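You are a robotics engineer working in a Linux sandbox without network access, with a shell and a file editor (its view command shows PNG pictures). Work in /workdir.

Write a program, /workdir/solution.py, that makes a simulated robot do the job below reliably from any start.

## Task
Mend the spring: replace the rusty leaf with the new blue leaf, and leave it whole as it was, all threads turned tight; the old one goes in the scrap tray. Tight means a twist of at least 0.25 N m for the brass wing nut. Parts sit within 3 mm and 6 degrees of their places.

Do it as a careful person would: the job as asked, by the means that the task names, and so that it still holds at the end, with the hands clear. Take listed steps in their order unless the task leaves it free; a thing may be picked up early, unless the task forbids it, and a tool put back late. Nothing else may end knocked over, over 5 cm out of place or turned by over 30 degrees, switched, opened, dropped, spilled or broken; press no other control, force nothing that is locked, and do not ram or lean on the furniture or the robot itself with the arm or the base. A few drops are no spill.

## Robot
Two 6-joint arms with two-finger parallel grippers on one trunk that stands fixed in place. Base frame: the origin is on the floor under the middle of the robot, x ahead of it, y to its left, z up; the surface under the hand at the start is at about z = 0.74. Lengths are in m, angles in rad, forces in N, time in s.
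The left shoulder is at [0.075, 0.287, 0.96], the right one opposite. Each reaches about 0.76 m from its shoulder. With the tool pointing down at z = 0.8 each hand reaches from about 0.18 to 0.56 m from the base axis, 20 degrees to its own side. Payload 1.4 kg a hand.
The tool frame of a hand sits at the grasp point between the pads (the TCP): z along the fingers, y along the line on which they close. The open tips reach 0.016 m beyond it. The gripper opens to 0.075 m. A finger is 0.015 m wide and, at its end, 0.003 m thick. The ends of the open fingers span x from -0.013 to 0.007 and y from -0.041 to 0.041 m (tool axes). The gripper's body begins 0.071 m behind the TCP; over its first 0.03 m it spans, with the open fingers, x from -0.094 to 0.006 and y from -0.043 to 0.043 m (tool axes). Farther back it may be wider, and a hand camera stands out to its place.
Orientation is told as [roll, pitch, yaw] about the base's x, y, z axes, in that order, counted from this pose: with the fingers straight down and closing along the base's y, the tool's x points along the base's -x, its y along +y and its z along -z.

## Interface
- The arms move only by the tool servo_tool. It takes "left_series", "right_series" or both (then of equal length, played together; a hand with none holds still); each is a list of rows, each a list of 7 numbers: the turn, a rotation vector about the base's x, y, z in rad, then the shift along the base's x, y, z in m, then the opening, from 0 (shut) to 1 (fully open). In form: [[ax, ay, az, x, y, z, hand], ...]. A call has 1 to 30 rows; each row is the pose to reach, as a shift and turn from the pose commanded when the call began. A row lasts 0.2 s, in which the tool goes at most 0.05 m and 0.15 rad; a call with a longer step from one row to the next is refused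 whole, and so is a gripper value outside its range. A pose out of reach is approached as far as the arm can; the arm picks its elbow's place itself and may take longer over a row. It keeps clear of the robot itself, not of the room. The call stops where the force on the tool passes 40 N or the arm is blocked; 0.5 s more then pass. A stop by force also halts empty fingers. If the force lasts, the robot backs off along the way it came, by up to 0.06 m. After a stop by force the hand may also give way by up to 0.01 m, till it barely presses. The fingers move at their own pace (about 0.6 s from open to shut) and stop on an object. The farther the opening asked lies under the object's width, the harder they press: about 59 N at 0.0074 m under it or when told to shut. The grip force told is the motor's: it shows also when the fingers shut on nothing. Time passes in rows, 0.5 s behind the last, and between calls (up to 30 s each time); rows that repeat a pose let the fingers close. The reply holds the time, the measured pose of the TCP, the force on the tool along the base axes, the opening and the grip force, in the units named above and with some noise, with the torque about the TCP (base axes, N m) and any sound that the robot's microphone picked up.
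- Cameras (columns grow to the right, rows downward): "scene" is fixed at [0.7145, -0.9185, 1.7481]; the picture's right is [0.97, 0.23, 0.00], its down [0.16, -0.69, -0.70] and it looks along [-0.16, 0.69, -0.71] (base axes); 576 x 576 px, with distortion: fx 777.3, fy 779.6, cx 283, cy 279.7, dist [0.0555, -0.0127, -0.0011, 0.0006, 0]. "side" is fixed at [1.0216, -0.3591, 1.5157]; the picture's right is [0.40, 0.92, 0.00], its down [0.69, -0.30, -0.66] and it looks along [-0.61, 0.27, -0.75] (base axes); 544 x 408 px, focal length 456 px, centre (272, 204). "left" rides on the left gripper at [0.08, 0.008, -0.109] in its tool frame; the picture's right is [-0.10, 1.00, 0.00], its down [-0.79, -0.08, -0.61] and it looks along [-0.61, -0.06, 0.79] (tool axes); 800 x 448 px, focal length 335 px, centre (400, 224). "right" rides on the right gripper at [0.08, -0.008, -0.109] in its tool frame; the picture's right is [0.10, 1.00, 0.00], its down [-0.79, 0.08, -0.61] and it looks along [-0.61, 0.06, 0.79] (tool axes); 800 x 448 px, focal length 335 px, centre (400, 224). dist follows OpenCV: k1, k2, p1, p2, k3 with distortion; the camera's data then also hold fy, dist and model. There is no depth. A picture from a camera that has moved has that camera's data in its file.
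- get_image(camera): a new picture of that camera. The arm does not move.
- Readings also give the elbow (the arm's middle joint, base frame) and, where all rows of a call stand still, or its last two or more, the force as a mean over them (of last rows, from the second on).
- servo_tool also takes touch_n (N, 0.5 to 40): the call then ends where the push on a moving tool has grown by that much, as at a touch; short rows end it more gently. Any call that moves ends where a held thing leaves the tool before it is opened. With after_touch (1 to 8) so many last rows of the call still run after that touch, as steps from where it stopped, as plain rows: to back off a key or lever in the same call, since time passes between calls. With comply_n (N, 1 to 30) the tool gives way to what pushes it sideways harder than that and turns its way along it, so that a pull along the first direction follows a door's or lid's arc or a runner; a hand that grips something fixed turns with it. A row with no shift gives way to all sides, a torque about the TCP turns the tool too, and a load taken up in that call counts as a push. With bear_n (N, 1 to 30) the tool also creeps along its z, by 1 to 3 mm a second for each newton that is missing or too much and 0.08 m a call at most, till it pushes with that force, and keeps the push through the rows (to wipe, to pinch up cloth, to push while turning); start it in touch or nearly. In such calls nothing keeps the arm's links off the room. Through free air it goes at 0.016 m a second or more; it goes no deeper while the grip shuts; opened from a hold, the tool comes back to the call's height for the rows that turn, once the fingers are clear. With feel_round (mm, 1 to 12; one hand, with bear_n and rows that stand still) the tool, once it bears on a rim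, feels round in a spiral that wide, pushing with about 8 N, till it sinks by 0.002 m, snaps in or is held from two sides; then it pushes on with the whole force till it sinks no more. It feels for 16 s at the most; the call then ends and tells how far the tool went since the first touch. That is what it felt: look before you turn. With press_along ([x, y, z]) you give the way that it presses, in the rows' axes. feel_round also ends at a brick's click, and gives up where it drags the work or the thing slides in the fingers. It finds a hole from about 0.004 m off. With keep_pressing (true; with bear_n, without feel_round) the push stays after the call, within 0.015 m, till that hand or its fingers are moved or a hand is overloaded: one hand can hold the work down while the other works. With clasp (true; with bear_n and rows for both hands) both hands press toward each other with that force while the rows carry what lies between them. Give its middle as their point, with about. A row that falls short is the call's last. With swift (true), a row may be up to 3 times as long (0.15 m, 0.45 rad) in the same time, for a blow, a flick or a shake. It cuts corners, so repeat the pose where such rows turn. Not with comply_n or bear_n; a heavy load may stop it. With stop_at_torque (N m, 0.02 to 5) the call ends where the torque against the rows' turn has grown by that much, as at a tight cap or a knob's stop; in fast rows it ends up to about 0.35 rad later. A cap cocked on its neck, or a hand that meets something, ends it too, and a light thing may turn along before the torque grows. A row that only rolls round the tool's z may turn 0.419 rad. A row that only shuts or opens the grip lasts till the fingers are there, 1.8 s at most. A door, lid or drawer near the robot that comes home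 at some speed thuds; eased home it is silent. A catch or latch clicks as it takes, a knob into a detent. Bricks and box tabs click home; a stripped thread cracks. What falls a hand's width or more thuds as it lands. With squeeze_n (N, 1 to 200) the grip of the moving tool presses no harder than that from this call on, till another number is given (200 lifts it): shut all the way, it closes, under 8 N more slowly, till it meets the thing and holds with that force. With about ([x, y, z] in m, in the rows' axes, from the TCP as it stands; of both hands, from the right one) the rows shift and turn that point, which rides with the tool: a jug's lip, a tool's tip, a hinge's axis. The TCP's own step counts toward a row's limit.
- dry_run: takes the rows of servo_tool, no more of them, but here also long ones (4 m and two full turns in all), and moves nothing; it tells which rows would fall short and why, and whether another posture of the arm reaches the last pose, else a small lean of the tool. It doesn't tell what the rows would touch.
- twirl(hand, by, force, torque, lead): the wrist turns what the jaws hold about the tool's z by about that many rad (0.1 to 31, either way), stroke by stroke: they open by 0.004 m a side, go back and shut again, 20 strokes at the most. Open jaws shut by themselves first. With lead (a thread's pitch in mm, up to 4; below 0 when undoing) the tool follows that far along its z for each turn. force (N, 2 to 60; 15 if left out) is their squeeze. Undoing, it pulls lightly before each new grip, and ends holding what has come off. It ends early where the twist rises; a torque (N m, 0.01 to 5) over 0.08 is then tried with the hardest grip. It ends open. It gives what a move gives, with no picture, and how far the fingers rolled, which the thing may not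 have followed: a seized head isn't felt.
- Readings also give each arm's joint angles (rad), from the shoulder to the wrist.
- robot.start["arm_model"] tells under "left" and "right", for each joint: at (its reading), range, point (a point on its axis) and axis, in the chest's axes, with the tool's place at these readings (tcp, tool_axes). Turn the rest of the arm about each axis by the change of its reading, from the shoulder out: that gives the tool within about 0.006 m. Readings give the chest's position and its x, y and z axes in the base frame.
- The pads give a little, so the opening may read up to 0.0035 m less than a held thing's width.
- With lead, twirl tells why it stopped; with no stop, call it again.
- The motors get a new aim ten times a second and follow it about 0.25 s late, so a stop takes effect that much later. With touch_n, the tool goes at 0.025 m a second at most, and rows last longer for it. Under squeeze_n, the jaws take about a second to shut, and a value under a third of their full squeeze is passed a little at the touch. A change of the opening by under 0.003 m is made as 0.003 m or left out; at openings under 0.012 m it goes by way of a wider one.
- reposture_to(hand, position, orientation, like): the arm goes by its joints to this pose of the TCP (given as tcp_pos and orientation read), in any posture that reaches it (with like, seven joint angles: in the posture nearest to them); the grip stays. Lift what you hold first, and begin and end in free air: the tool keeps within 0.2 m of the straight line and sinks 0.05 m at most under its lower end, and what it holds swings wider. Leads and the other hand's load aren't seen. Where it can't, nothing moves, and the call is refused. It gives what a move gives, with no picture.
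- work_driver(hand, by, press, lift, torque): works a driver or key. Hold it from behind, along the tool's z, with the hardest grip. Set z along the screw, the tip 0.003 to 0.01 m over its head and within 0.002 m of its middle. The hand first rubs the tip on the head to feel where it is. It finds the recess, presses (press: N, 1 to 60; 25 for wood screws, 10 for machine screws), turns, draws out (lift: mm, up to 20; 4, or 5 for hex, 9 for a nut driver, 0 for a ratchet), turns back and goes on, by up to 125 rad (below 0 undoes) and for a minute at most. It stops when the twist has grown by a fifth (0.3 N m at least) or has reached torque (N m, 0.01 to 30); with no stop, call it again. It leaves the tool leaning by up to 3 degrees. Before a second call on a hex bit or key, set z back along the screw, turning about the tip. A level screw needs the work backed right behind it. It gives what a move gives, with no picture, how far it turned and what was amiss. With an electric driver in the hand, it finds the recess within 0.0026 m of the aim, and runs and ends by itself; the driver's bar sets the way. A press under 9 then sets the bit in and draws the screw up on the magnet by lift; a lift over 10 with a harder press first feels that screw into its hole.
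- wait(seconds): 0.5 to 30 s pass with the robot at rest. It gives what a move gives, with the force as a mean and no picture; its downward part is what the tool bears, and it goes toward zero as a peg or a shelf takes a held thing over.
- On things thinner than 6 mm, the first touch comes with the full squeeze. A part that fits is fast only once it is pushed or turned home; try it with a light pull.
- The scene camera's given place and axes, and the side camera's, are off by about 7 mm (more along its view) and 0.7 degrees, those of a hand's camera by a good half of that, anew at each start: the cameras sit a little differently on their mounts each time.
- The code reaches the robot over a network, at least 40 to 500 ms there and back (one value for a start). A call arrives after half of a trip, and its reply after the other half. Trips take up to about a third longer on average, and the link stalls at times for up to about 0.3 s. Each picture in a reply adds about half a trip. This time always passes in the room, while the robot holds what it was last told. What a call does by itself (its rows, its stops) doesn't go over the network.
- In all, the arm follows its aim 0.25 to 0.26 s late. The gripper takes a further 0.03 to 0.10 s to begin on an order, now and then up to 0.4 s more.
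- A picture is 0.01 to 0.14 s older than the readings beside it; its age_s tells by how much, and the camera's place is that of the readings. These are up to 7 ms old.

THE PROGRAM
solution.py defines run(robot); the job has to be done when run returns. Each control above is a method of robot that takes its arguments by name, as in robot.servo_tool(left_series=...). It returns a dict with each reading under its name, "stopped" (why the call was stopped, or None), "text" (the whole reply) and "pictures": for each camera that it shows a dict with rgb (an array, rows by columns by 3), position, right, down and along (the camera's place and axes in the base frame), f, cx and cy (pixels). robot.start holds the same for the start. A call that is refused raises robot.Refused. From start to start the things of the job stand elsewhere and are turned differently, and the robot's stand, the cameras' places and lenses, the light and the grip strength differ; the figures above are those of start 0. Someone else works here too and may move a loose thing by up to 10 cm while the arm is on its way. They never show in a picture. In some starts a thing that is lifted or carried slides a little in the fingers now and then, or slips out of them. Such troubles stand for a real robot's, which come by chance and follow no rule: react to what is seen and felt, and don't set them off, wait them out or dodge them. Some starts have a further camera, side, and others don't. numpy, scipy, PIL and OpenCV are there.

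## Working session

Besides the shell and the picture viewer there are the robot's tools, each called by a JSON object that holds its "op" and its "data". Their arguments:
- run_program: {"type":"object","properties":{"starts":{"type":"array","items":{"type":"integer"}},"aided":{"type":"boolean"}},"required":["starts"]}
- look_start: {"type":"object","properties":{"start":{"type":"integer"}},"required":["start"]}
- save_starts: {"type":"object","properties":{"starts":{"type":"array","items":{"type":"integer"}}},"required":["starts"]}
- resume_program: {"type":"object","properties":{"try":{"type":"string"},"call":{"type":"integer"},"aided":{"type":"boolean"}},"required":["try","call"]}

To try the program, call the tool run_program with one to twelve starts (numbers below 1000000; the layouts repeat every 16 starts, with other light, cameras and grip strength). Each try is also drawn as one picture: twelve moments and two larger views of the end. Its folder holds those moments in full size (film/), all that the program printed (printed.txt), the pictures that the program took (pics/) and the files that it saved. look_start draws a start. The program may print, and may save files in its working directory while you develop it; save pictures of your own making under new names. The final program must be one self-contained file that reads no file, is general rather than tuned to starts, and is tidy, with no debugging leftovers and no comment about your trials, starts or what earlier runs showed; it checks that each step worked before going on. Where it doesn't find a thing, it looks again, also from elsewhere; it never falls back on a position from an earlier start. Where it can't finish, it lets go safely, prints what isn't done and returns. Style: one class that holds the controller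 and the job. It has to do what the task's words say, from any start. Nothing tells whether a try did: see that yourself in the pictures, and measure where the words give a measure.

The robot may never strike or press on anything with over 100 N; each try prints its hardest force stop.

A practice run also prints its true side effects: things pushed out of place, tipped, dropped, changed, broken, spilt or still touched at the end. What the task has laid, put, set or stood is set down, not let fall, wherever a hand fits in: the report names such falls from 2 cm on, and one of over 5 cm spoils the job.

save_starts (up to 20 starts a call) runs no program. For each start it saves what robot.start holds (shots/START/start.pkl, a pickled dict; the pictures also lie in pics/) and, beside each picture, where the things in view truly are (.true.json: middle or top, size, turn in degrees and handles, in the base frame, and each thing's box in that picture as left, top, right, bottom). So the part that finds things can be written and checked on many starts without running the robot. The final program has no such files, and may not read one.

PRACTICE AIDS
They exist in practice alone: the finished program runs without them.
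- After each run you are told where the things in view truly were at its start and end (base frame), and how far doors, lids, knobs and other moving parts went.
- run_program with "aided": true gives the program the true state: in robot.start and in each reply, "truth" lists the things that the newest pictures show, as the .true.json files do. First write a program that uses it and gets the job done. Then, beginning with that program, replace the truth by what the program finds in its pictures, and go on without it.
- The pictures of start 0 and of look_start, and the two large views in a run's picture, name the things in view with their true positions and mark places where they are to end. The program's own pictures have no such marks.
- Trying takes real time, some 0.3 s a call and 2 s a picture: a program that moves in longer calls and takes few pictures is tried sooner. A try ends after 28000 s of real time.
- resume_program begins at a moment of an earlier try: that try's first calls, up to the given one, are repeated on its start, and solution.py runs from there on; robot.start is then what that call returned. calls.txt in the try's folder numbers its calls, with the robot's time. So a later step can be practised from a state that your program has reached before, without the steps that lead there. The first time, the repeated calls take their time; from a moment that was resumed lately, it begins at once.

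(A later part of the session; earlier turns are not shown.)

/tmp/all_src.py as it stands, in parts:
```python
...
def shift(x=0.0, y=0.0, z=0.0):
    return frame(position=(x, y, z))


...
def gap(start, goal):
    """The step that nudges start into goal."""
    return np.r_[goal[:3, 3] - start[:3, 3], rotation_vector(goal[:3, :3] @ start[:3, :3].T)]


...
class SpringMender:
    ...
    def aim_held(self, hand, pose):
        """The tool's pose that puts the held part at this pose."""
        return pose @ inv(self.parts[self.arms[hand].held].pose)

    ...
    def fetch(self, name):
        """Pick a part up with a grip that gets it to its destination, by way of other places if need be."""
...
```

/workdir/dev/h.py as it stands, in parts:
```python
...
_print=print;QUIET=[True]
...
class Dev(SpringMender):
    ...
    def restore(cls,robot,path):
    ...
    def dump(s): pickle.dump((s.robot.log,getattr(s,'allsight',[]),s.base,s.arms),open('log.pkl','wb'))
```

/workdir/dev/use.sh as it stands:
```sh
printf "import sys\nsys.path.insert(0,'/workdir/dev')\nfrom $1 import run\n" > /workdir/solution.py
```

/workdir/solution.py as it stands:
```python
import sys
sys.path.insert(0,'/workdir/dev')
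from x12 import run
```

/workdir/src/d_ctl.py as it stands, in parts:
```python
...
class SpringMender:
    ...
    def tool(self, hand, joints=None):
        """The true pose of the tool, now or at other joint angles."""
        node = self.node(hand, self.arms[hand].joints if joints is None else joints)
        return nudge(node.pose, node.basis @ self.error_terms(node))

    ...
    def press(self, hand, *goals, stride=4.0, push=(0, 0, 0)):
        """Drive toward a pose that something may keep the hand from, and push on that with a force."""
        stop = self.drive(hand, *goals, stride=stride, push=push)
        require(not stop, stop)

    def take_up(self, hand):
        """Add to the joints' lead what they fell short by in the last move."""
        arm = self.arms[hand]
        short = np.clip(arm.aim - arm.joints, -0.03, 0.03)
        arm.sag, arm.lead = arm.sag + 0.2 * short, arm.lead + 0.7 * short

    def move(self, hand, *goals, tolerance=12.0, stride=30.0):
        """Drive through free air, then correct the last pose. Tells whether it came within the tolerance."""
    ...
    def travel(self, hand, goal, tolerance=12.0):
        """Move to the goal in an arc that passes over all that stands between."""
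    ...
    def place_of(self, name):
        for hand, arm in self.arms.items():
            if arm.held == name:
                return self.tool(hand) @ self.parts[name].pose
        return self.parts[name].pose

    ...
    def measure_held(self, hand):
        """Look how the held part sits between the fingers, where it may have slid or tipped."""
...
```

```bash
cd /workdir; sed -n 291,530p src/d_ctl.py
```

```text
                view.pose = self.tool(camera) @ arm.mount
        if camera in HANDS and self.sightings:
            shown = np.float32(~cover(view, self.bodies(view).values()))
            self.votes += [plan_view(view, image, (0, 0), AXES[0][-1], CELL, 0).T
                           for image in (shown * view.maps[WOOD], shown)]
        return view

    def measure(self, view, name, covariance):
        """Refine the pose of a part from a picture. Tells whether the part showed there."""
        bodies, part = self.bodies(view), self.parts[name]
        result = fit(view, bodies, [name], bodies[name][1], covariance)
        seen = result.agreement > 0.45 and result.score > 0.65
        if seen:
            part.pose = part.pose @ nudge(np.eye(4), result.step)
        return seen

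    def measure_lying(self, view, name, reach):
        """Refine the pose of a part that lies level, at most about this far from where it is thought to be."""
        part = self.parts[name]
        part.pose = level(*part.pose[:2, 3], part.rest_height + TRAY_FLOOR * self.in_tray(name), heading(part.pose))[0]
        return self.measure(view, name, spread((reach / 2, reach / 2, 0.3), (0.2, 0.2, 2 + reach / 4)))

    def measure_fitted(self, view, name):
        part = self.parts[name]
        part.pose = nudge(part.home, gap(part.home, part.pose) * part.freedom)
        return any(self.measure(view, name, covariance) for covariance in part.play)

    def in_tray(self, name):
        part, tray = self.parts[name], self.parts["tray"]
        if part is tray or part.pose is None or tray.pose is None:
            return False
        return (np.abs(carry(inv(tray.pose) @ part.pose, part.shape.corners)[:, :2]) < (156, 51)).all()

    def measure_held(self, hand):
        """Look how the held part sits between the fingers, where it may have slid or tipped."""
        arm, view = self.arms[hand], self.look(hand)
        part = self.parts[arm.held]
        # A picture tells little about distance, so the part is taken to slide across the line of sight.
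        axes = np.kron(np.eye(2), turn("y", 36)[:3, :3] @ arm.grasped[:3, :3])
        for covariance in (spread((2, 0.7, 0.4), (1, 2, 1)), spread((7, 0.7, 2), (1.5, 12, 2))):
            part.pose = arm.grasped
            if self.measure(view, arm.held, axes.T @ covariance @ axes):
                if not near(part.pose, arm.grasped, 3, 4):
                    arm.grasped = part.pose
                return view
        raise RuntimeError(f"the {arm.held} is not where it was in the hand")

    def find_loose(self, views, name, middle, radius):
        """Search the table round the middle for a part. Tells whether it was found."""
        part, found = self.parts[name], []
        before, lying = part.pose, shift(z=part.rest_height)
        for view in views:
            part.pose = None
            others = self.bodies(view)
            hidden = cover(view, [others.pop(each) for each in ("gripper", "trunk") if each in others])
            found.append((*spot(view, {name: (part.shape, lying)}, middle, radius, hidden, cover(view, others.values())), view))
        for place, score, view in sorted(found, key=lambda each: -each[1]):
            part.pose = place @ lying
            if score > 0.3 and self.measure_lying(view, name, 24 if name == "tray" else 12):
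                return True
        part.pose = before
        return False

    def survey_views(self):
        """Pictures of the whole table: from above the spring, to either side, and then from all cameras."""
        self.park("right")
        views = []
        for pose in (grip((-70, -20, 210), heading(self.base), 10),
                     self.robot_frame() @ grip((290, 270, 990), -75, -15),
                     self.robot_frame() @ grip((270, 380, 990), 100, -15)):
            self.travel("left", pose)
            views.append(self.look("left"))
        self.park("left")
        return views + [self.look(camera) for camera in self.robot.start["pictures"]]

    def find(self, name):
        """Make sure that the place of a part is known: search the table for it, and then the spring."""
        part = self.parts[name]
        if part.pose is not None:
            return
        views = self.survey_views()
        if not self.find_loose(views, name, (0, -50), 430):
            part.pose = part.home
            part.fitted = part.home is not None and self.measure_fitted(views[0], name)
            if not part.fitted:
                part.pose = None
        require(part.pose is not None, f"the {name} is nowhere to be seen")

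    # ------------------------------------------------------------ planning

    def table(self):
        """For each cell of the plan, whether it is known to be table top: bare, or under a known thing."""
        wood, shown = (ndimage.uniform_filter(votes, 3) for votes in self.votes)
        top = (wood > 0.45 * shown) & (shown > 0.2)
        for name, part in self.parts.items():
            if part.pose is not None and all(arm.held != name for arm in self.arms.values()):
                cells = (carry(part.pose, part.shape.corners)[:, 1::-1] - AXES[0][0]) / CELL
                outline = cv2.convexHull(cells.round().astype(np.int32))
                top |= ndimage.binary_dilation(cv2.fillConvexPoly(np.zeros(top.shape), outline, 1), iterations=3)
        regions = ndimage.label(ndimage.binary_opening(ndimage.binary_closing(top, iterations=2), iterations=3))[0]
        return ndimage.binary_fill_holes(regions == regions[len(regions) // 2, len(regions) // 2])

    def obstacles(self, without=None, spots=False):
        """The field of distances to all but one part, and if asked to the spots kept for the others."""
        field = np.full([len(axis) for axis in AXES], AMPLE, np.float32)
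        # What hides the table behind the spring is taken for the instruction card, which leans back.
        card = ndimage.distance_transform_edt(self.table() | (AXES[1] < 48)) * CELL
        for k in np.flatnonzero(AXES[2] < 280):
            back = int(0.45 * k)
            field[:, back:, k] = np.minimum(card[:, :card.shape[1] - back], AMPLE)
        stamp(field, TRUNK, self.robot_frame())
        for name, part in self.parts.items():
            for pose in (part.pose, part.spot if spots else None):
                if pose is not None and name != without:
                    stamp(field, part.shape, pose)
        return field

    def effort(self, field, hand, tools, opening, way_out=None):
        """What each tool pose costs in strain and crowding, coming from above; infinite where it can't be had."""
        robot, points = inv(self.robot_frame()), hand_points(hand, opening)
        ends = [tools] if way_out is None else [tools, way_out @ tools]
        cost = np.max([strain(self.arms[hand], robot @ end) for end in (*ends, shift(z=35) @ tools)], 0)
        for end in ends:
            able = np.isfinite(cost)
            cost[able] += crowding(clearance(field, end[able], points), 2, 16) / len(ends)
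        return cost

    def ways(self, name, few, many, grips=None):
        """For each hand and grip: the effort of carrying the part between the best of few poses and each of many."""
        part, field = self.parts[name], overhead(self.obstacles(name))

        def effort(hand, pinched, poses):
            on_spring = poses[:, 2, 3].min() > 60
            cost = np.full(len(poses), np.inf if on_spring and hand not in part.fitters else 0.0)
            if not on_spring:
                cost += crowding(clearance(field, shift(z=10) @ poses, part.shape.points), 5, 10)
            able = np.isfinite(cost)
            cost[able] = self.effort(field, hand, poses[able] @ pinched, part.opening,
                                     part.way_out if on_spring else None)
            return cost

        for hand, (cost, pinched) in grips or [(hand, each) for hand in HANDS for each in part.grips]:
            cost += 0 if grips else effort(hand, pinched, few).min()
            if np.isfinite(cost) and len(many):
                yield hand, pinched, cost + effort(hand, pinched, many)

    def onward(self, name, poses, goals):
        """The least effort of carrying the part from each of the poses to one of the goals."""
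        return np.min([np.full(len(poses), np.inf), *(costs for _, _, costs in self.ways(name, goals, poses))], 0)

    def choose(self, name, goals, costs=0.0):
        """The hand, the grip and the goal for carrying the part with the least effort, if it can be done."""
        grips = [(hand, (0.0, inv(self.parts[name].pose))) for hand, arm in self.arms.items() if arm.held == name]
        plans = [((costs + efforts).min(), hand, pinched, goals[(costs + efforts).argmin()])
                 for hand, pinched, efforts in self.ways(name, self.place_of(name)[None], goals, grips)]
        cost, *plan = min(plans, key=lambda each: each[0], default=(np.inf,))
        return plan if np.isfinite(cost) else None

    def resting(self, name, poses):
        """What it costs to leave the part at each pose, so near the table's edge."""
        margins = np.float32(ndimage.distance_transform_edt(self.table()) * CELL)[..., None]
        return crowding(clearance(margins, poses, self.parts[name].shape.corners), 5, 20)

    def free_spots(self, name):
        """Places on the table to lay the part, and their costs: those from which it gets on easily cost less."""
        part = self.parts[name]
        x, y, yaw = np.meshgrid(np.arange(-420, 421, 14), np.arange(-252, 253, 12), np.arange(0, 360, 15))
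        spots = level(x, y, part.rest_height, yaw)
        costs = norm(spots[:, :2, 3] - self.place_of(name)[:2, 3], axis=1) / 120 + self.resting(name, spots)
        spots, costs = spots[np.isfinite(costs)], costs[np.isfinite(costs)]
        costs += crowding(clearance(overhead(self.obstacles(name, True)), spots, part.shape.points), 12, AMPLE)
        spots, costs = spots[np.isfinite(costs)], costs[np.isfinite(costs)]
        few = np.random.default_rng(0).permutation(len(spots))[:3000]
        return spots[few], costs[few] + np.minimum(self.onward(name, spots[few], self.destinations(name)), 100)

    def destinations(self, name):
        """The poses at which a part may end."""
        part = self.parts[name]
        if name == "rusty leaf":
            x, y, yaw = np.meshgrid((-14, 0, 14), (-10, 0, 10), (-4, 0, 4, 176, 180, 184))
            return self.parts["tray"].pose @ level(x, y, part.rest_height + TRAY_FLOOR, yaw)
        if name == "nut":
            return level(0, 0, BOLT_TOP, self.strokes.high + np.array([0, 180]))
        return part.home @ level(0, 0, 0, (0, 180) if "leaf" in name else 0)

    def plan_strokes(self):
        """Choose the hand, its lean and the half turn over which it works the nut."""
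        nut, field, yaws, plans = self.parts["nut"], overhead(self.obstacles("nut")), np.arange(-270, 271, 5), []
        for hand in HANDS:
            for lean in (10, 15, 20, 25):
                costs = self.effort(field, hand, level(0, 0, 92, yaws) @ pinch(NUT_HUB, 0, lean), nut.opening)
                worst = ndimage.maximum_filter1d(costs, 37, mode="constant", cval=np.inf)
                plans.append((worst.min() + abs(lean - 15) / 10, hand, lean, yaws[worst.argmin()]))
        cost, hand, lean, middle = min(plans)
        require(np.isfinite(cost), "there is no room to turn the nut")
        self.strokes = SimpleNamespace(hand=hand, grip=pinch(NUT_HUB, 0, lean), low=middle - 90, high=middle + 90)
        nut.fitters, nut.grips = [hand], [(0.0, pinch(NUT_HUB, yaw, lean)) for yaw in (0, 180)]

    def drag_grips(self, name, field):
        """Cost, hand and grip for each way to pinch a lying part; the hand tilts away from what stands close by."""
        part, tilts = self.parts[name], np.array([0, -5, 5, -9, 9, -13, 13])
        opening = part.width + DRAG_PLAY
        heights = np.maximum(3, opening / 2 * np.abs(np.sin(np.radians(tilts)))) - part.rest_height
        for hand, (point, yaw), lean in product(HANDS, part.handles, (-15, 0, 15, 30, 40)):
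            grips = np.array([pinch((*point, height), yaw, lean, tilt) for tilt, height in zip(tilts, heights)])
            costs = self.effort(field, hand, part.pose @ grips, opening) + np.abs(tilts) / 3
            if np.isfinite(costs.min()) and norm(point) < part.shape.corners.max() - 15:
                yield costs.min() + abs(lean) / 30 + norm(point) / 50, hand, grips[costs.argmin()]

    def plan_drag(self, name):
        """The hand, the grip and the way for sliding a part toward where it can be picked up."""
        part, field = self.parts[name], self.obstacles(name)
        x, y, yaw = np.meshgrid(*[np.arange(-200, 201, 10)] * 2, np.arange(-90, 91, 5), indexing="ij")
        poses = level(x + part.pose[0, 3], y + part.pose[1, 3], part.rest_height, yaw + heading(part.pose))
        start = len(poses) // 2
        # The part rides over the base plate, so only what stands higher than that is in its way.
        room = clearance(field[..., 3:9].min(2, keepdims=True), poses, part.shape.points)
        steps = 0.5 + crowding(room, min(2, room[start] - 1), 14)
        table_edge = AXES[1][self.table().any(0).argmax()] + 5
        steps[(poses[:, 1, :3] @ part.shape.corners.T).min(1) + poses[:, 1, 3] < table_edge] = np.inf
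        field, ends = overhead(field), np.full(len(poses), np.inf)
        some = np.flatnonzero(np.isfinite(steps) & ((x % 20 == 0) & (y % 20 == 0) & (yaw % 10 == 0)).ravel())
        ends[some] = crowding(clearance(field, poses[some], part.shape.points), 12, AMPLE)
        ends[some] += self.resting(name, poses[some])
        some = np.flatnonzero(np.isfinite(ends))
        ends[some] += self.onward(name, poses[some], self.destinations(name))
        to_go = np.minimum(ends, flood(ends.reshape(x.shape), steps.reshape(x.shape)).ravel() + 10)
        plans = []
        for cost, hand, pinched in sorted(self.drag_grips(name, field), key=lambda each: each[0])[:16]:
            costs = np.where(np.isfinite(to_go), steps, np.inf)
            tools = shift(z=DRAG_LIFT) @ poses[np.isfinite(costs)] @ pinched
            costs[np.isfinite(costs)] += self.effort(field, hand, tools, part.width + DRAG_PLAY)
            sums = flood(np.where((x == 0) & (y == 0) & (yaw == 0), 0, np.inf), 0.15 * costs.reshape(x.shape))
            totals = cost / 3 + sums.ravel() + to_go
            if totals.min() < totals[start]:
                way = trace_back(sums, np.unravel_index(totals.argmin(), x.shape))
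                plans.append((totals.min(), hand, pinched, poses[np.ravel_multi_index(way.T, x.shape)]))
        return min(plans, key=lambda plan: plan[0], default=[None])[1:]
```

```bash
cd /workdir; cat src/e_job.py
```

```text
    # ------------------------------------------------------------ handling

    def sight(self, hand, name, reach):
        """Measure a part that is not in a hand, and search round its place if it has been moved."""
        view, part = self.look(hand), self.parts[name]
        if part.fitted:
            seen = self.measure_fitted(view, name)
        else:
            seen = self.measure_lying(view, name, reach) or self.find_loose([view], name, part.pose[:2, 3], 140)
        if not seen:
            part.pose, part.fitted = None, False
        require(seen, f"the {name} is not where it was")

    def grasp(self, name, plan, opening=None):
        """Take hold of a part. plan() gives the hand, the grip and its purpose, and is asked again if the part moved."""
        part = self.parts[name]
        for _ in range(5):
            self.find(name)
            hand, pinched, purpose = plan() or require(False, f"no hand can get at the {name}")
            arm, planned = self.arms[hand], part.pose
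            self.park(*(other for other in HANDS if other != hand))
            arm.opening = arm.let_go = opening or part.opening
            self.travel(hand, shift(z=24 if part.fitted else 70) @ part.pose @ pinched, 4.0 if part.fitted else 12.0)
            self.sight(hand, name, 30)
            if not part.fitted and near(part.pose, planned, 10, 8):
                self.move(hand, shift(z=24) @ part.pose @ pinched, tolerance=4.0)
                self.sight(hand, name, 6)
            if near(part.pose, planned, 10, 25 if name == "nut" else 8):
                break
        else:
            require(False, f"the {name} doesn't stay in its place")
        if opening:
            self.move(hand, shift(z=20) @ part.pose @ pinched, tolerance=(1.5, 1.5, 3))
        self.move(hand, part.pose @ pinched, tolerance=(2, 2, 1.2), stride=8.0)
        self.set_opening(hand, 0)
        # The jaws centre the part between them; along their faces it stays as it lay.
        part.pose = nudge(inv(pinched), gap(inv(pinched), inv(self.tool(hand)) @ part.pose) * (1, 0, 1, 0, 1, 0))
        arm.held, arm.grasped = name, part.pose
        require(self.holding(hand), f"the {name} is not well between the fingers")
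        return hand, purpose

    def holding(self, hand):
        arm = self.arms[hand]
        return abs(arm.width - self.parts[arm.held].width) < 2.5

    def release(self, hand):
        arm = self.arms[hand]
        part = self.parts[arm.held]
        part.pose, arm.held, arm.load = self.place_of(arm.held), None, 0.0
        self.set_opening(hand, arm.let_go)

    def rise(self, hand, height=35.0):
        self.move(hand, shift(z=height) @ self.tool(hand), stride=10.0)

    def aim_held(self, hand, pose):
        """The tool's pose that puts the held part at this pose."""
        return pose @ inv(self.parts[self.arms[hand].held].pose)

    def lift_out(self, hand):
        """Draw the held part out of the spring, or lift it off the table."""
        arm = self.arms[hand]
        part = self.parts[arm.held]
        arm.load = part.weight
        self.move(hand, (part.way_out if part.fitted else shift(z=35)) @ self.tool(hand), stride=5.0)
        part.fitted = False

    def set_down(self, hand, goal, sink=3.0):
        """Lower the held part till the support bears it, let go, and see that it stays."""
        arm, name = self.arms[hand], self.arms[hand].held
        self.move(hand, self.aim_held(hand, shift(z=6) @ goal), tolerance=4.0, stride=6.0)
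        arm.load = 0.0
        self.press(hand, self.aim_held(hand, shift(z=-sink) @ goal))
        self.release(hand)
        self.rise(hand)
        self.sight(hand, name, 10)

    def lay(self, hand, goal):
        self.travel(hand, self.aim_held(hand, shift(z=25) @ goal))
        self.measure_held(hand)
        self.set_down(hand, goal)

    def seek(self, hand, start, push, needed):
        """Push the held part along from its start pose; where it doesn't get in as far as needed, feel round."""
        name, along = self.arms[hand].held, np.array(push) / norm(push)
        across = np.array([(1, 0, 0), np.cross(along, (1, 0, 0))])

        def inside():
            return gap(start, self.place_of(name))[:3] @ along > needed

        for offset in AIMS @ across:
            self.move(hand, self.aim_held(hand, start), tolerance=2.5, stride=6.0)
            self.measure_held(hand)
            aim = self.aim_held(hand, shift(*offset) @ start)
            self.move(hand, aim, tolerance=0.8 + 1.5 * np.abs(along))
            self.press(hand, shift(*push) @ aim, stride=2.0)
            for circle in np.array_split(SPIRAL @ across, 3):
                if not inside():
                    self.press(hand, *(shift(*(point + push)) @ aim for point in circle))
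            self.measure_held(hand)
            if inside():
                return
        require(False, f"the {name} doesn't go in")

    def drag(self, name):
        part = self.parts[name]
        hand, way = self.grasp(name, partial(self.plan_drag, name), part.width + DRAG_PLAY)
        arm = self.arms[hand]
        arm.load = part.weight * 125 / (125 + norm(part.pose[:3, 3]))
        self.move(hand, *(self.aim_held(hand, shift(z=DRAG_LIFT) @ pose) for pose in way), stride=8.0)
        self.set_down(hand, way[-1], 1.0)

    def free(self, name):
        """Slide a leaf out from under what keeps it from being lifted."""
        for _ in range(6):
            self.find(name)
            if self.choose(name, self.destinations(name)) or self.choose(name, *self.free_spots(name)):
                return
            self.drag(name)
        require(False, f"the {name} can't be got free")

    def plan_pick(self, name, goals, costs=0.0):
        """As choose, with a deeper grip where the part lies on the table."""
        part, plan = self.parts[name], self.choose(name, goals, costs)
        if plan and not part.fitted and "leaf" in name:
            plan[1] = shift(z=5.7 - min(9, part.rest_height - 2.5)) @ plan[1]
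        return plan

    def plan_aside(self, name):
        spot = self.parts[name].spot
        return (spot is not None and self.plan_pick(name, spot[None])) or self.plan_pick(name, *self.free_spots(name))

    def put_aside(self, name):
        hand, goal = self.grasp(name, partial(self.plan_aside, name))
        self.lift_out(hand)
        self.lay(hand, goal)
        self.parts[name].spot = None

    def fetch(self, name):
        """Pick a part up with a grip that gets it to its destination, by way of other places if need be."""
        for _ in range(6):
            self.find(name)
            if self.choose(name, self.destinations(name)):
                hand, goal = self.grasp(name, lambda: self.plan_pick(name, self.destinations(name)))
                self.lift_out(hand)
                return hand, goal
            if self.plan_aside(name):
                self.put_aside(name)
            else:
                self.drag(name)
        require(False, f"the {name} can't be brought to its place")

    # ------------------------------------------------------------ the nut

    def on_nut(self, yaw, height):
        return shift(z=height) @ turn("z", yaw) @ self.strokes.grip

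    def sweep(self, start, end, height):
        """Tool poses that turn the nut from one yaw to another and follow its thread."""
        yaws = np.linspace(start, end, int(abs(end - start) / 7) + 2)[1:]
        return [self.on_nut(yaw, height + (yaw - start) / 360 * NUT_PITCH) for yaw in yaws]

    def grip_nut(self, begin, sense):
        """Grip the nut's hub across its wings, as near to the yaw begin as they allow. Gives the yaw and the height."""
        nut = self.parts["nut"]

        def plan():
            yaw = begin + sense * max((sense * (heading(nut.pose) - begin) + 25) % 180 - 25, 0)
            return self.strokes.hand, inv(nut.pose) @ self.on_nut(yaw, nut.pose[2, 3]), yaw

        return self.grasp("nut", plan)[1], self.place_of("nut")[2, 3]

    def unscrew(self):
        hand, nut = self.strokes.hand, self.parts["nut"]
        for _ in range(24):
            self.find("nut")
            if not nut.fitted:
                return
            yaw, height = self.grip_nut(self.strokes.low, 1)
            self.press(hand, *self.sweep(yaw, self.strokes.high, height + 1), stride=30.0)
            if height > 97:
                self.press(hand, self.on_nut(self.strokes.high, height + 25))
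                if self.place_of("nut")[2, 3] > height + 12:
                    self.lift_out(hand)
                    self.measure_held(hand)
                    self.lay(hand, self.plan_aside("nut")[2])
                    nut.spot = None
                    return
                self.press(hand, self.on_nut(self.strokes.high, height))
            self.release(hand)
            nut.pose[2, 3] = height + NUT_PITCH / 2
        require(False, "the nut doesn't come off")

    def twist(self, hand):
        """The torque with which the resting hand turns the nut clockwise."""
        self.take_readings(self.robot.wait(seconds=0.5))
        return self.reply[hand + "_moment"][2]

    def screw_on(self):
        hand, nut, low = self.strokes.hand, self.parts["nut"], self.strokes.low
        for _ in range(30):
            self.find("nut")
            if nut.fitted:
                yaw, height = self.grip_nut(self.strokes.high, -1)
            else:
                self.fetch("nut")
                goal = level(0, 0, BOLT_TOP, heading(self.on_nut(self.strokes.high, 0) @ nut.pose))[0]
                self.travel(hand, self.aim_held(hand, shift(z=20) @ goal))
                self.seek(hand, shift(z=5) @ goal, (0, 0, -15), 7)
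                yaw, height, nut.fitted = self.strokes.high, 96, True
            stop = self.drive(hand, *self.sweep(yaw, low, height - 1), stop_at_torque=0.35)
            require(self.holding(hand), "the nut has slipped out")
            if stop and self.tighten(hand):
                return
            self.release(hand)
            nut.pose[2, 3] = max(height - NUT_PITCH / 2, 92)
        require(False, "the nut doesn't get tight")

    def tighten(self, hand):
        """Turn the seated nut on in small steps. Tells whether it got tight before the stroke ran out."""
        low, height = self.strokes.low, self.place_of("nut")[2, 3]
        reached, twist = low + (heading(self.tool(hand) @ inv(self.strokes.grip)) - low + 90) % 360 - 90, 0
        for yaw in np.arange(reached - 4, low - 16, -4):
            self.press(hand, self.on_nut(yaw, height - 1))
            twist = self.twist(hand)
            if twist > NUT_TIGHT:
                break
        if twist < 0.7 * NUT_TIGHT:
            return False
        self.press(hand, self.tool(hand))
        self.release(hand)
        self.rise(hand)
        self.sight(hand, "nut", 0)
        require(self.parts["nut"].pose[2, 3] < 93.5, "the nut jams above its seat")
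        return True

    # ------------------------------------------------------------ the job

    def survey(self):
        pictures = self.robot.start["pictures"]
        for hand in HANDS:
            self.calibrate_mount(hand, pictures[hand])
        require(self.find_stand(pictures), "the spring is nowhere to be seen")
        for hand in HANDS:
            self.look(hand, pictures[hand])
        views = self.survey_views()
        require(views[0].sure, "the spring is not where it seemed to be")
        for name in ("blue leaf", "tray"):
            require(self.find_loose(views, name, (0, -50), 430), f"the {name} is nowhere to be seen")

    def make_room(self):
        """Get the blue leaf to where it can be lifted, and keep a spot for each part that comes off."""
        self.free("blue leaf")
        self.plan_strokes()
        for name in ("rusty leaf", "short leaf", "nut", "left pin", "right pin"):
            if name != "rusty leaf" or not self.choose(name, self.destinations(name)):
                self.parts[name].spot = (self.choose(name, *self.free_spots(name)) or [None])[-1]

    def take_off(self, name):
        self.find(name)
        if self.parts[name].fitted:
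            self.put_aside(name)

    def scrap(self):
        name, tray = "rusty leaf", self.parts["tray"]
        self.find(name)
        if self.in_tray(name):
            return
        hand, goal = self.fetch(name)
        inside = inv(tray.pose) @ goal
        self.travel(hand, self.aim_held(hand, shift(z=45) @ goal))
        view = self.measure_held(hand)
        if not self.measure_lying(view, "tray", 10):
            require(self.find_loose([view], "tray", tray.pose[:2, 3], 140), "the tray is not where it was")
        self.move(hand, self.aim_held(hand, shift(z=35) @ tray.pose @ inside))
        self.set_down(hand, tray.pose @ inside)
        require(self.in_tray(name), "the rusty leaf is not in the tray")

    def stack(self, name):
        hand, goal = self.fetch(name)
        part, above = self.parts[name], shift(z=BOLT_TOP + LEAF_THICKNESS + 5 - goal[2, 3]) @ goal
        # Over the bolt the leaf hides the spring from the camera, so the hand first looks from beside it.
        self.travel(hand, self.aim_held(hand, shift(y=-45, z=10) @ above))
        self.measure_held(hand)
        self.seek(hand, above, (0, 0, -16), 8)
        part.fitted = True
        self.set_down(hand, goal)
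        require(near(part.pose, goal, 2.5, 3), f"the {name} doesn't sit in its place")

    def insert(self, name):
        hand, part = self.fetch(name)[0], self.parts[name]
        at = partial(shift, part.home[0, 3], z=PIN_HOLE_Z)
        self.travel(hand, self.aim_held(hand, at(-106)))
        self.seek(hand, at(-97), (0, 20, 0), 11)
        part.fitted = True
        self.seek(hand, at(-60), (0, 24, 0), 17)
        self.press(hand, self.tool(hand))
        self.release(hand)
        self.rise(hand)
        self.sight(hand, name, 0)
        require(near(part.pose, part.home, 2.5, 6), f"the {name} is not home")

    def steps(self):
        return [("look the bench over", self.survey),
                ("make room", self.make_room),
                ("take out the left pin", partial(self.take_off, "left pin")),
                ("take out the right pin", partial(self.take_off, "right pin")),
                ("take off the nut", self.unscrew),
                ("take off the short leaf", partial(self.take_off, "short leaf")),
                ("put the rusty leaf in the tray", self.scrap),
                ("put on the blue leaf", partial(self.stack, "blue leaf")),
                ("put on the short leaf", partial(self.stack, "short leaf")),
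                ("screw the nut tight", self.screw_on),
                ("put in the left pin", partial(self.insert, "left pin")),
                ("put in the right pin", partial(self.insert, "right pin")),
                ("move the hands clear", partial(self.park, *HANDS))]

    def recover(self):
        """After a trouble, leave both hands empty and clear of the work."""
        self.take_readings(self.robot.wait(seconds=1.0))
        for hand, arm in self.arms.items():
            if arm.held:
                name, part = arm.held, self.parts[arm.held]
                if self.holding(hand) and not part.fitted:
                    self.rise(hand, 15)
                    goal = self.plan_aside(name)[2]
                    self.travel(hand, self.aim_held(hand, shift(z=35) @ goal))
                    self.set_down(hand, goal)
                    continue
                self.release(hand)
                part.pose = part.pose if part.fitted else None
            if not arm.parked and self.sightings:
                self.rise(hand)

    def let_go(self):
        """Lower whatever is still in a hand onto what lies below it, and open."""
        for hand, arm in self.arms.items():
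            if arm.held:
                self.drive(hand, shift(z=-self.place_of(arm.held)[2, 3]) @ self.tool(hand), stride=4.0, touch_n=6)
                self.release(hand)
                self.rise(hand)

    def attempt(self, action):
        try:
            action()
        except Exception as trouble:
            print("Trouble:", trouble)
            return False
        return True

    def mend(self):
        """Do the steps in their order, and try each a few times."""
        steps, troubles = self.steps(), 0
        while steps and troubles < 5:
            if self.attempt(steps[0][1]):
                steps, troubles = steps[1:], 0
            else:
                troubles += 1
                if not any(self.attempt(self.recover) for _ in range(2)):
                    self.attempt(self.let_go)
        if steps:
            self.attempt(partial(self.park, *HANDS))
            print("Not done:", "; ".join(title for title, _ in steps))
        else:
            print("The spring is mended.")


def run(robot):
    SpringMender(robot).mend()
```

```bash
cd /workdir; cat dev/h.py dev/k.py dev/x12.py dev/ed.py dev/lg.sh dev/mont.py
```

```text
"""dev harness: loads src, logs fits and moves"""
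import sys,pickle,json,time,os,glob
sys.path.insert(0,'/workdir/dev')
SRC=''.join(open(f).read() for f in sorted(glob.glob('/workdir/src/*.py')))
open('/tmp/all_src.py','w').write(SRC)
exec(compile(SRC,'/tmp/all_src.py','exec'))
np.set_printoptions(precision=2,suppress=True,linewidth=200)
def fmt(P):
    return '(%.1f %.1f %.1f | %s)'%(*P[:3,3],' '.join('%.1f'%a for a in Rotation.from_matrix(P[:3,:3]).as_euler('xyz',True)))
def fg(g): return '[%.1f %.1f %.1f | %.2f %.2f %.2f]'%(*g[:3],*np.degrees(g[3:]))
_print=print;QUIET=[True]
def print(*a,**k):
    if QUIET[0]:
        with open('log.txt','a') as f: _print(*a,file=f)
    else: _print(*a,**k)
FITS=[];_fit=fit
def fit(view,bodies,names,anchor,cov,riders=()):
    t=time.time();r=_fit(view,bodies,names,anchor,cov,riders);
    print('    fit',getattr(view,'tag',''),names[0],'n',len(r.points),'score %.2f agree %.2f'%(r.score,r.agreement),fg(r.step),'%.1fs'%(time.time()-t))
    if hasattr(view,'tag'):
        if not hasattr(view,'ov'): view.ov=cv2.resize((255*(view.rgb[:,:,::-1]/255.)**.8).astype(np.uint8),None,fx=2,fy=2,interpolation=cv2.INTER_CUBIC)
        for q in project(view,r.points): cv2.circle(view.ov,tuple(int(v*16) for v in (q+.5)*2-.5),14,(0,255,255) if 'stand' in names else (255,0,255),-1,cv2.LINE_AA,4)
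        cv2.imwrite('ov_%s.jpg'%view.tag,view.ov,[1,88])
    return r
_rp=read_picture;TAG=[None]
def read_picture(p):
    v=_rp(p)
    if TAG[0]: v.tag=TAG[0];TAG[0]=None
    return v
class Spy:
    def __init__(s,r,n=0): s._r=r;s.start=r.start;s.Refused=getattr(r,'Refused',Exception);s.n=n;s.log=[]
    def __getattr__(s,name):
        f=getattr(s._r,name)
        def g(**k):
            s.n+=1;r=f(**k);s.log.append((s.n,name,k,{a:b for a,b in r.items() if a not in('pictures','arm_model')}));s.last=r;return r
        return g
class Dev(SpringMender):
    verbose=True
    def look(s,camera,picture=None):
        TAG[0]='%03d_%s'%(s.robot.n+(picture is None),camera);return super().look(camera,picture)
    def truth(s):
        T=s.robot.last.get('truth',[]) if hasattr(s.robot,'last') else []
        return T
    def learn(s,node,true_pose,cov):
        if not hasattr(s,'allsight'): s.allsight=[]
        s.allsight.append(node);node.call=s.robot.n;super().learn(node,true_pose,cov)
    def measure(s,view,name,cov):
        if QUIET[0]: pickle.dump(({k:v for k,v in vars(view).items() if k not in('maps','shade','ov')},s.bodies(view),name,cov),open('m_%s_%s.pkl'%(view.tag,name.replace(' ','')),'wb'))
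        r=super().measure(view,name,cov);print('    meas',name,r,fmt(s.place_of(name)),('in hand '+fmt(s.parts[name].pose)) if any(a.held==name for a in s.arms.values()) else '');return r
    def drive(s,hand,*goals,**k):
        r=super().drive(hand,*goals,**k)
        if s.verbose or r: print('  #%d t%.0f %s -> (%.0f %.0f %.0f) off'%(s.robot.n,s.reply['time'],hand[0],*goals[-1][:3,3]),fg(gap(goals[-1],s.tool(hand))),'F',(s.base[:3,:3]@s.reply[hand+'_force']).round(0),'M',(s.base[:3,:3]@s.reply[hand+'_moment']).round(2),'w %.1f'%s.arms[hand].width,r or '')
        return r
    def set_opening(s,hand,o):
        super().set_opening(hand,o);w=s.arms[hand].width;print('  #%d open %s %.0f -> %.1f f %.0f'%(s.robot.n,hand,o,w,s.reply[hand+'_grasp_force']));return w
    def checkpoint(s,name):
        print('== checkpoint',name,'call',s.robot.n)
        pickle.dump((s.robot.n,{k:v for k,v in s.__dict__.items() if k!='robot'}),open('cp_%s.pkl'%name,'wb'))
    @classmethod
    def restore(cls,robot,path):
        n,d=pickle.load(open(path,'rb'));s=cls.__new__(cls);s.__dict__.update(d);s.robot=Spy(robot,n)
        fresh=SpringMender(type('R',(),{'start':pickle.load(open('/workdir/shots/0/start.pkl','rb'))}))
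        for k,p in fresh.parts.items():
            for a in ('pose','fitted','spot'): setattr(p,a,getattr(s.parts[k],a))
            if k=='nut' and hasattr(s.parts[k],'grips'): p.grips=s.parts[k].grips;p.fitters=[s.strokes.hand]
        s.parts=fresh.parts
        for k,v in fresh.__dict__.items(): s.__dict__.setdefault(k,v)
        for h in HANDS:
            for k,v in vars(fresh.arms[h]).items(): vars(s.arms[h]).setdefault(k,v)
        return s
    def dump(s): pickle.dump((s.robot.log,getattr(s,'allsight',[]),s.base,s.arms),open('log.pkl','wb'))
"""full flow with logs and a checkpoint after each step; resumes from /workdir/dev/from.txt if robot.start is not a true start"""
from h import *
from h import _print
import traceback
class K(Dev):
    first=0
    def steps(s):
        def wrap(k,title,step):
            def go():
                print('=== step',k,title);step();s.checkpoint(str(k+1));_print('%d:#%d'%(k,s.robot.n),end=' ');s.dump()
            return title,go
        return [wrap(k,*e) for k,e in enumerate(super().steps())][s.first:s.last]
    def attempt(s,action):
        def go():
            try: action()
            except Exception as e:
                print('!! #%d'%s.robot.n,traceback.format_exc());_print('[#%d %s]'%(s.robot.n,str(e)[:90]),end=' ');raise
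        return super().attempt(go)
def run(robot):
    t=time.time()
    if robot.start['time']>1:
        path,first,*last=open('/workdir/dev/from.txt').read().split()
        s=K.restore(robot,path);s.first=int(first);s.last=int(last[0]) if last else 99
    else: s=K(Spy(robot));s.last=99
    try: s.mend()
    finally: s.dump();_print('t=%.0f real=%.0f'%(s.reply['time'],time.time()-t))
from h import *
from h import _print
def run(robot):
    s=Dev.restore(robot,'/workdir/runs/022_start4/cp_7.pkl');name='blue leaf';p=s.parts[name]
    try:
        hand,goal=s.fetch(name);arm=s.arms[hand];above=shift(z=118.3-84)@goal
        s.travel(hand,s.aim_held(hand,shift(y=-45,z=10)@above));s.measure_held(hand)
        along=np.array([0,0,-1.])
        for i in range(14):
            s.move(hand,s.aim_held(hand,above),tolerance=2.5,stride=6);s.measure_held(hand)
            aim=s.aim_held(hand,shift(z=-5)@above);out=[]
            for k in range(10):
                off=gap(s.tool(hand),aim)[:3];d=off@along
                if norm(off-d*along)<0.6 and d<2: break
                s.press(hand,shift(*-along*np.clip(d-1,-9,1))@aim);s.take_up(hand);out.append(s.place_of(name)[:3,3].round(1))
            s.press(hand,s.tool(hand),push=5*along);z=s.place_of(name)[:3,3].round(1)
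            _print(k,out[0],out[-1],'->',z,'IN' if z[2]<110 else '')
    finally: s.dump()
def sub(f,*pairs):
    p='/workdir/src/'+f;s=open(p).read()
    for a,b in zip(pairs[::2],pairs[1::2]):
        assert s.count(a)==1,(s.count(a),a)
        s=s.replace(a,b)
    open(p,'w').write(s)
# lg.sh RUN FROM TO : log between two calls, compact
awk -v a=$2 -v b=$3 '/^  #/{n=substr($1,2)+0} /^    fit [0-9]/{n=substr($2,1,3)+0} n>=a&&n<=b' /workdir/runs/$1/log.txt | grep -v "^  File\|\^\^\|~~" | sed 's/^ *//;s/_left//;s/  */ /g;s/score /s/;s/agree /a/;s/ [0-9.]*s$//' | cut -c1-150
import cv2,sys,numpy as np
def mont(files,out,cols=2,scale=1.0,crop=None):
    ims=[]
    for f in files:
        im=cv2.imread(f) if isinstance(f,str) else f
        if crop: im=im[crop[1]:crop[3],crop[0]:crop[2]]
        im=cv2.resize(im,None,fx=scale,fy=scale,interpolation=cv2.INTER_CUBIC if scale>=1 else cv2.INTER_AREA)
        if isinstance(f,str): cv2.putText(im,f.split('/')[-1][:-4],(5,18),0,.6,(0,255,255),2)
        ims.append(im)
    h=max(i.shape[0] for i in ims);w=max(i.shape[1] for i in ims)
    rows=-(-len(ims)//cols); C=np.zeros((h*rows,w*cols,3),np.uint8)
    for k,i in enumerate(ims): C[k//cols*h:k//cols*h+i.shape[0],k%cols*w:k%cols*w+i.shape[1]]=i
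    cv2.imwrite(out,C)
if __name__=='__main__':
    a=sys.argv[1:]; crop=None
    if ',' in a[3]: crop=[int(x) for x in a.pop(3).split(',')]
    mont(a[3:],'/workdir/view/'+a[0]+'.png',int(a[1]),float(a[2]),crop)
```

View /workdir/start0/pics/000_side.png

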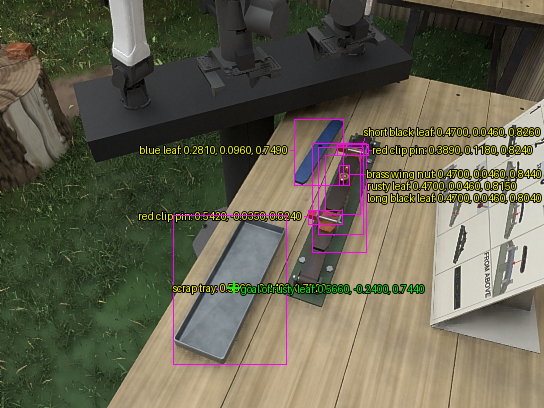

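```bash
cd /workdir; ls runs | tail -12; sh dev/lg.sh 028_start4 225 262 | head -90
```

```text
021_start3
021_start4
022_start0
022_start11
022_start3
022_start4
023_start4
024_start4
025_start4
026_start4
027_start4
028_start4
#225 t582 l -> (2 0 125) off [-0.2 -0.6 -1.2 | -0.22 -0.25 0.10] F [-2. -1. -6.] M [-0.01 0.03 -0.03] w 34.9 
fit 226 stand n 221 s0.86 a0.97 [-2.2 -0.0 1.3 | -0.03 0.51 0.59]
fit 226 blue leaf n 268 s0.94 a0.81 [-0.0 0.2 0.6 | -0.36 -0.61 -0.12]
meas blue leaf True (1.8 -0.5 116.1 | -0.4 1.6 179.6) in hand (2.0 -0.2 6.2 | 179.6 0.7 0.1)
#227 t585 l -> (2 0 121) off [0.8 0.3 0.1 | 0.18 -0.37 -0.20] F [-4. -2. -6.] M [-0.01 0.01 -0.04] w 34.9 
#228 t587 l -> (2 0 120) off [0.3 0.2 0.5 | 0.17 -0.14 -0.14] F [-4. -3. -5.] M [-0.01 -0.01 -0.02] w 34.9 
#229 t588 l -> (2 0 120) off [-0.2 -0.2 -7.6 | -0.54 0.44 0.11] F [ 1. -0. -3.] M [ 0.01 0.03 -0.04] w 34.9 
#230 t590 l -> (2 0 125) off [0.9 0.4 -2.2 | -0.20 0.12 0.05] F [ 0. -0. -7.] M [-0.02 -0.05 -0.01] w 34.9 
fit 231 stand n 215 s0.88 a0.96 [-2.6 0.1 2.1 | -0.21 -0.18 -0.11]
fit 231 blue leaf n 267 s0.95 a0.88 [-0.2 0.1 0.2 | 0.18 -0.97 -0.07]
meas blue leaf True (2.6 0.8 114.9 | 0.5 -0.5 -179.8) in hand (1.7 -0.1 6.6 | -179.8 1.0 0.1)
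#232 t593 l -> (2 0 120) off [2.6 1.9 0.5 | 0.28 -0.29 0.19] F [ 5. 2. -5.] M [-0.03 0.05 0. ] w 34.9 
#233 t594 l -> (2 0 120) off [0.8 0.2 -0.7 | 0.30 -0.46 -0.22] F [ 3. 2. -5.] M [-0.04 0.03 0.05] w 34.9 
#234 t596 l -> (2 0 118) off [0.4 0.2 0.8 | -0.06 -0.31 0.06] F [-3. -2. -5.] M [-0.06 0.03 0. ] w 34.9 
#235 t598 l -> (2 0 119) off [0.8 -0.6 -7.0 | -0.66 0.49 0.05] F [-1. -1. -4.] M [-0.03 0.03 -0.01] w 34.9 
#236 t599 l -> (2 0 125) off [1.1 -0.6 -2.1 | 0.03 0.04 -0.20] F [ 0. -1. -6.] M [-0.04 0.01 -0.03] w 34.9 
fit 237 stand n 226 s0.87 a0.92 [-1.4 -0.2 1.4 | -0.17 -0.20 -0.19]
fit 237 blue leaf n 267 s0.95 a0.89 [-0.3 0.2 0.2 | -0.13 -0.84 -0.06]
meas blue leaf True (1.0 0.6 115.9 | -0.5 -0.0 -179.9) in hand (1.7 -0.2 6.6 | 179.9 0.9 0.1)
#238 t602 l -> (2 0 121) off [1.0 0.7 0.9 | 0.18 -0.23 0.12] F [ 2. 1. -4.] M [ 0. 0.01 -0.01] w 34.9 
#239 t604 l -> (2 0 121) off [-1.6 -1.1 -0.8 | -0.19 0.26 0.17] F [-2. -1. -5.] M [0.01 0.03 0.03] w 34.9 
#240 t605 l -> (2 0 119) off [0.4 0.6 1.0 | 0.07 -0.12 -0.17] F [-3. -3. -6.] M [-0.01 0.02 0.01] w 34.9 
#241 t607 l -> (2 0 119) off [1.0 0.6 0.9 | 0.18 -0.34 0.06] F [-2. -1. -5.] M [ 0.01 -0.02 -0.01] w 34.9 
#242 t608 l -> (2 0 119) off [-0.2 -0.5 -0.0 | -0.20 0.26 0.06] F [-3. -1. -6.] M [-0.03 0.02 -0.01] w 34.9 
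#243 t610 l -> (1 -0 119) off [-0.0 -0.2 -2.0 | -0.17 -0.01 -0.01] F [-2. -1. -1.] M [ 0.02 -0.06 0.02] w 34.9 
#244 t612 l -> (2 0 125) off [0.2 0.2 -2.2 | -0.08 0.09 0.07] F [ 1. -0. -8.] M [-0.02 -0.03 0.03] w 34.9 
fit 245 stand n 234 s0.84 a0.97 [0.2 0.3 -0.3 | 0.04 0.04 0.07]
fit 245 blue leaf n 267 s0.95 a0.81 [0.0 0.2 0.7 | 1.18 -2.11 0.06]
meas blue leaf True (-0.1 -0.1 116.5 | 1.4 -1.4 -179.9) in hand (2.0 -0.2 6.1 | -178.8 2.2 -0.0)
#246 t615 l -> (2 0 120) off [1.5 0.8 0.6 | -0.01 -0.42 -0.02] F [ 4. 2. -5.] M [-0.06 0.04 0. ] w 34.9 
#247 t616 l -> (2 0 120) off [-1.9 -0.5 -1.1 | -0.04 0.32 -0.07] F [ 1. -0. -6.] M [-0.04 -0.02 -0.01] w 34.9 
#248 t618 l -> (2 0 118) off [0.0 -0.7 0.8 | 0.08 -0.02 -0.12] F [-3. -1. -6.] M [-0.02 0.06 0.01] w 34.9 
#249 t620 l -> (2 0 118) off [0.3 0.1 1.0 | 0.14 -0.13 0.28] F [-3. -3. -5.] M [-0.03 0.06 -0.01] w 34.9 
#250 t621 l -> (2 0 119) off [1.0 -0.3 -8.0 | -0.70 0.20 -0.04] F [-0. -1. -3.] M [0.01 0.05 0. ] w 34.9 
#251 t623 l -> (2 0 124) off [-0.5 -0.6 -1.7 | -0.14 -0.15 -0.13] F [-1. -0. -7.] M [-0. -0.01 0.04] w 34.9 
fit 252 stand n 222 s0.89 a0.96 [0.9 0.1 -0.7 | 0.22 -0.02 -0.00]
fit 252 blue leaf n 267 s0.95 a0.89 [-0.4 0.1 0.1 | 0.43 -0.85 -0.08]
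meas blue leaf True (-0.5 -0.3 116.0 | -0.6 1.5 179.8) in hand (1.6 -0.1 6.7 | -179.6 0.9 0.1)
#253 t626 l -> (2 0 121) off [-0.3 0.6 1.3 | 0.10 0.12 -0.18] F [-4. -2. -6.] M [-0.01 -0.01 -0.02] w 34.9 
#254 t627 l -> (2 0 121) off [0.3 0.0 0.8 | 0.10 0.07 -0.06] F [-1. -1. -4.] M [-0.04 0.03 -0.04] w 34.9 
#255 t629 l -> (2 0 122) off [1.3 -1.5 -9.0 | -0.70 0.20 0.21] F [ 0. 0. -3.] M [-0.1 0.07 -0.05] w 34.9 
#256 t630 l -> (2 0 125) off [0.2 0.0 -3.1 | -0.32 0.38 0.16] F [ 1. -0. -7.] M [-0.02 -0.05 -0.01] w 34.9 
#257 t632 l -> (2 0 125) off [0.9 0.7 -0.6 | -0.12 -0.12 -0.13] F [ 3. 1. -6.] M [-0.06 -0.01 -0.01] w 34.9 
fit 258 stand n 223 s0.89 a0.98 [0.2 0.4 -0.4 | -0.11 -0.09 0.08]
fit 258 blue leaf n 271 s0.94 a0.86 [-0.2 0.1 0.3 | 0.46 -0.86 -0.08]
meas blue leaf True (0.6 0.7 117.8 | 0.1 0.1 179.8) in hand (1.8 -0.1 6.5 | -179.5 0.9 0.1)
#259 t635 l -> (2 0 121) off [-1.4 -1.2 -1.3 | 0.10 0.23 -0.01] F [ 2. 1. -5.] M [-0.07 0.03 0.02] w 34.9 
#260 t637 l -> (2 0 119) off [0.5 -0.1 1.7 | -0.09 -0.29 0.10] F [-3. -1. -4.] M [0.02 0.05 0.01] w 34.9 
#261 t638 l -> (2 -0 120) off [1.5 -0.7 -6.1 | -0.46 -0.02 -0.02] F [-1. 0. -4.] M [-0.01 0.07 0.01] w 34.9 
#262 t640 l -> (2 0 125) off [0.3 0.8 -0.4 | 0.00 0.11 -0.12] F [ 0. -0. -8.] M [-0.06 -0.04 -0.04] w 34.9 
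```

```bash
cd /workdir; cat > dev/x13.py <<'EOF'
from h import *
from h import _print
def run(robot):
    s=Dev.restore(robot,'/workdir/runs/022_start4/cp_7.pkl');name='blue leaf';p=s.parts[name]
    try:
        hand,goal=s.fetch(name);arm=s.arms[hand];above=shift(z=118.3-84)@goal
        s.travel(hand,s.aim_held(hand,shift(y=-45,z=10)@above));s.measure_held(hand)
        along=np.array([0,0,-1.])
        for i in range(14):
            sag=arm.sag
            s.move(hand,s.aim_held(hand,above),tolerance=2.5,stride=6);s.measure_held(hand)
            aim=s.aim_held(hand,shift(z=-5)@above);out=[]
            for k in range(10):
                off=gap(s.tool(hand),aim)[:3];d=off@along
                if norm(off-d*along)<0.6 and d<2: break
                s.press(hand,shift(*-along*np.clip(d-1,-9,1))@aim);s.take_up(hand)
            out.append(s.place_of(name)[:3,3].round(1))
            for j in range(10):
                d=gap(s.tool(hand),aim)[:3]@along
                if d<-5.5: break
                dith=np.array([np.cos(2.4*j),np.sin(2.4*j),0])*0.15*j
                s.press(hand,shift(*(dith-along*(d-1.5)))@aim);s.take_up(hand);out.append(s.place_of(name)[:3,3].round(1))
            arm.sag,arm.lead=sag,arm.lead+arm.sag-sag
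            _print(k,j,' '.join('%.1f,%.1f,%.1f'%tuple(o-(0,0,100)) for o in out),'IN' if d<-5.5 else '')
    finally: s.dump()
EOF
sh dev/use.sh x13
```

```text
(no output)
```

{"op": "resume_program", "data": {"try": "022_start4", "call": 209}}

```text
start 4: the program ran to its end; ended at 815 s after 164 calls; force stops 0; side effects: sp mid is still touched; picture: runs/029_start4/film.png
truly, at the start (base frame, m): long black leaf middle [0.435, 0.223, 0.804], turned -45.0 degrees; blue leaf middle [0.305, 0.289, 0.749], turned -139.0 degrees; short black leaf middle [0.435, 0.223, 0.826], turned -45.0 degrees; red clip pin middle [0.354, 0.294, 0.824], turned -45.0 degrees; red clip pin middle [0.507, 0.142, 0.824], turned -45.0 degrees; brass wing nut middle [0.435, 0.223, 0.844], turned -45.0 degrees; rusty leaf middle [0.435, 0.223, 0.815], turned -45.0 degrees; scrap top [0.53, -0.064, 0.744], turned -45.0 degrees; scrap tray middle [0.53, -0.064, 0.752], turned -45.0 degrees; leaflet middle [0.662, 0.426, 0.873], turned -35.0 degrees
truly, at the end (base frame, m): long black leaf middle [0.435, 0.223, 0.804], turned -45.0 degrees; blue leaf middle [0.435, 0.224, 0.84], turned 135.0 degrees; short black leaf middle [0.349, 0.156, 0.746], turned -45.0 degrees; red clip pin middle [0.265, 0.144, 0.747], turned -180.0 degrees; red clip pin middle [0.567, 0.236, 0.747], turned -120.0 degrees; brass wing nut middle [0.488, 0.319, 0.752], turned -44.0 degrees; rusty leaf middle [0.522, -0.057, 0.753], turned -44.0 degrees; scrap top [0.53, -0.064, 0.744], turned -45.0 degrees; leaflet middle [0.662, 0.426, 0.873], turned -35.0 degrees; scrap tray middle [0.53, -0.064, 0.752], turned -45.0 degrees
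2 3 0.5,0.4,13.5 1.5,0.4,13.4 -0.0,0.3,9.8 1.0,0.3,7.7 IN
3 5 0.2,0.2,12.9 0.6,0.1,12.4 0.5,0.3,11.7 1.2,0.3,10.6 0.9,0.8,9.5 -0.4,0.2,7.1 IN
7 0 0.2,0.2,6.8 IN
2 6 0.6,-0.1,14.6 0.1,0.0,14.2 0.5,0.5,13.2 0.9,0.0,12.6 1.0,1.0,11.7 0.6,0.2,9.0 0.5,-0.6,7.4 IN
2 5 -0.3,-0.3,12.5 1.1,-0.1,12.4 0.8,1.2,11.8 0.1,-0.5,9.7 0.9,0.7,8.1 0.8,1.1,5.3 IN
2 7 0.4,-0.1,14.5 0.2,0.9,14.0 -0.2,-0.4,14.1 0.9,0.7,12.5 0.2,-0.1,10.6 1.6,1.0,10.6 0.6,-1.1,8.2 -0.3,0.4,6.8 IN
4 3 0.4,0.4,12.6 1.6,0.9,11.3 -0.2,-0.0,8.2 0.8,0.1,7.6 IN
6 5 -0.1,-0.3,12.3 -0.1,-0.3,12.1 -0.3,-0.2,12.0 -0.1,-0.1,11.7 2.2,1.4,8.9 1.5,1.3,6.5 IN
5 3 -0.4,0.2,9.5 0.5,-0.2,8.8 0.0,0.4,7.9 1.8,0.4,7.7 IN
3 3 0.2,0.5,10.0 0.6,-0.3,9.7 0.0,0.1,8.2 1.3,0.2,7.4 IN
4 2 0.3,0.3,10.7 1.5,0.7,10.2 0.6,0.4,6.9 IN
2 6 -0.2,-0.4,14.0 0.5,0.3,13.4 1.6,0.9,13.4 0.4,-0.0,11.4 0.1,0.4,10.1 1.8,0.6,10.0 0.9,0.1,6.9 IN
5 2 -0.5,0.1,10.3 2.0,0.3,8.2 0.3,0.2,6.3 IN
9 1 0.2,0.1,8.8 0.2,0.2,7.7 IN
```

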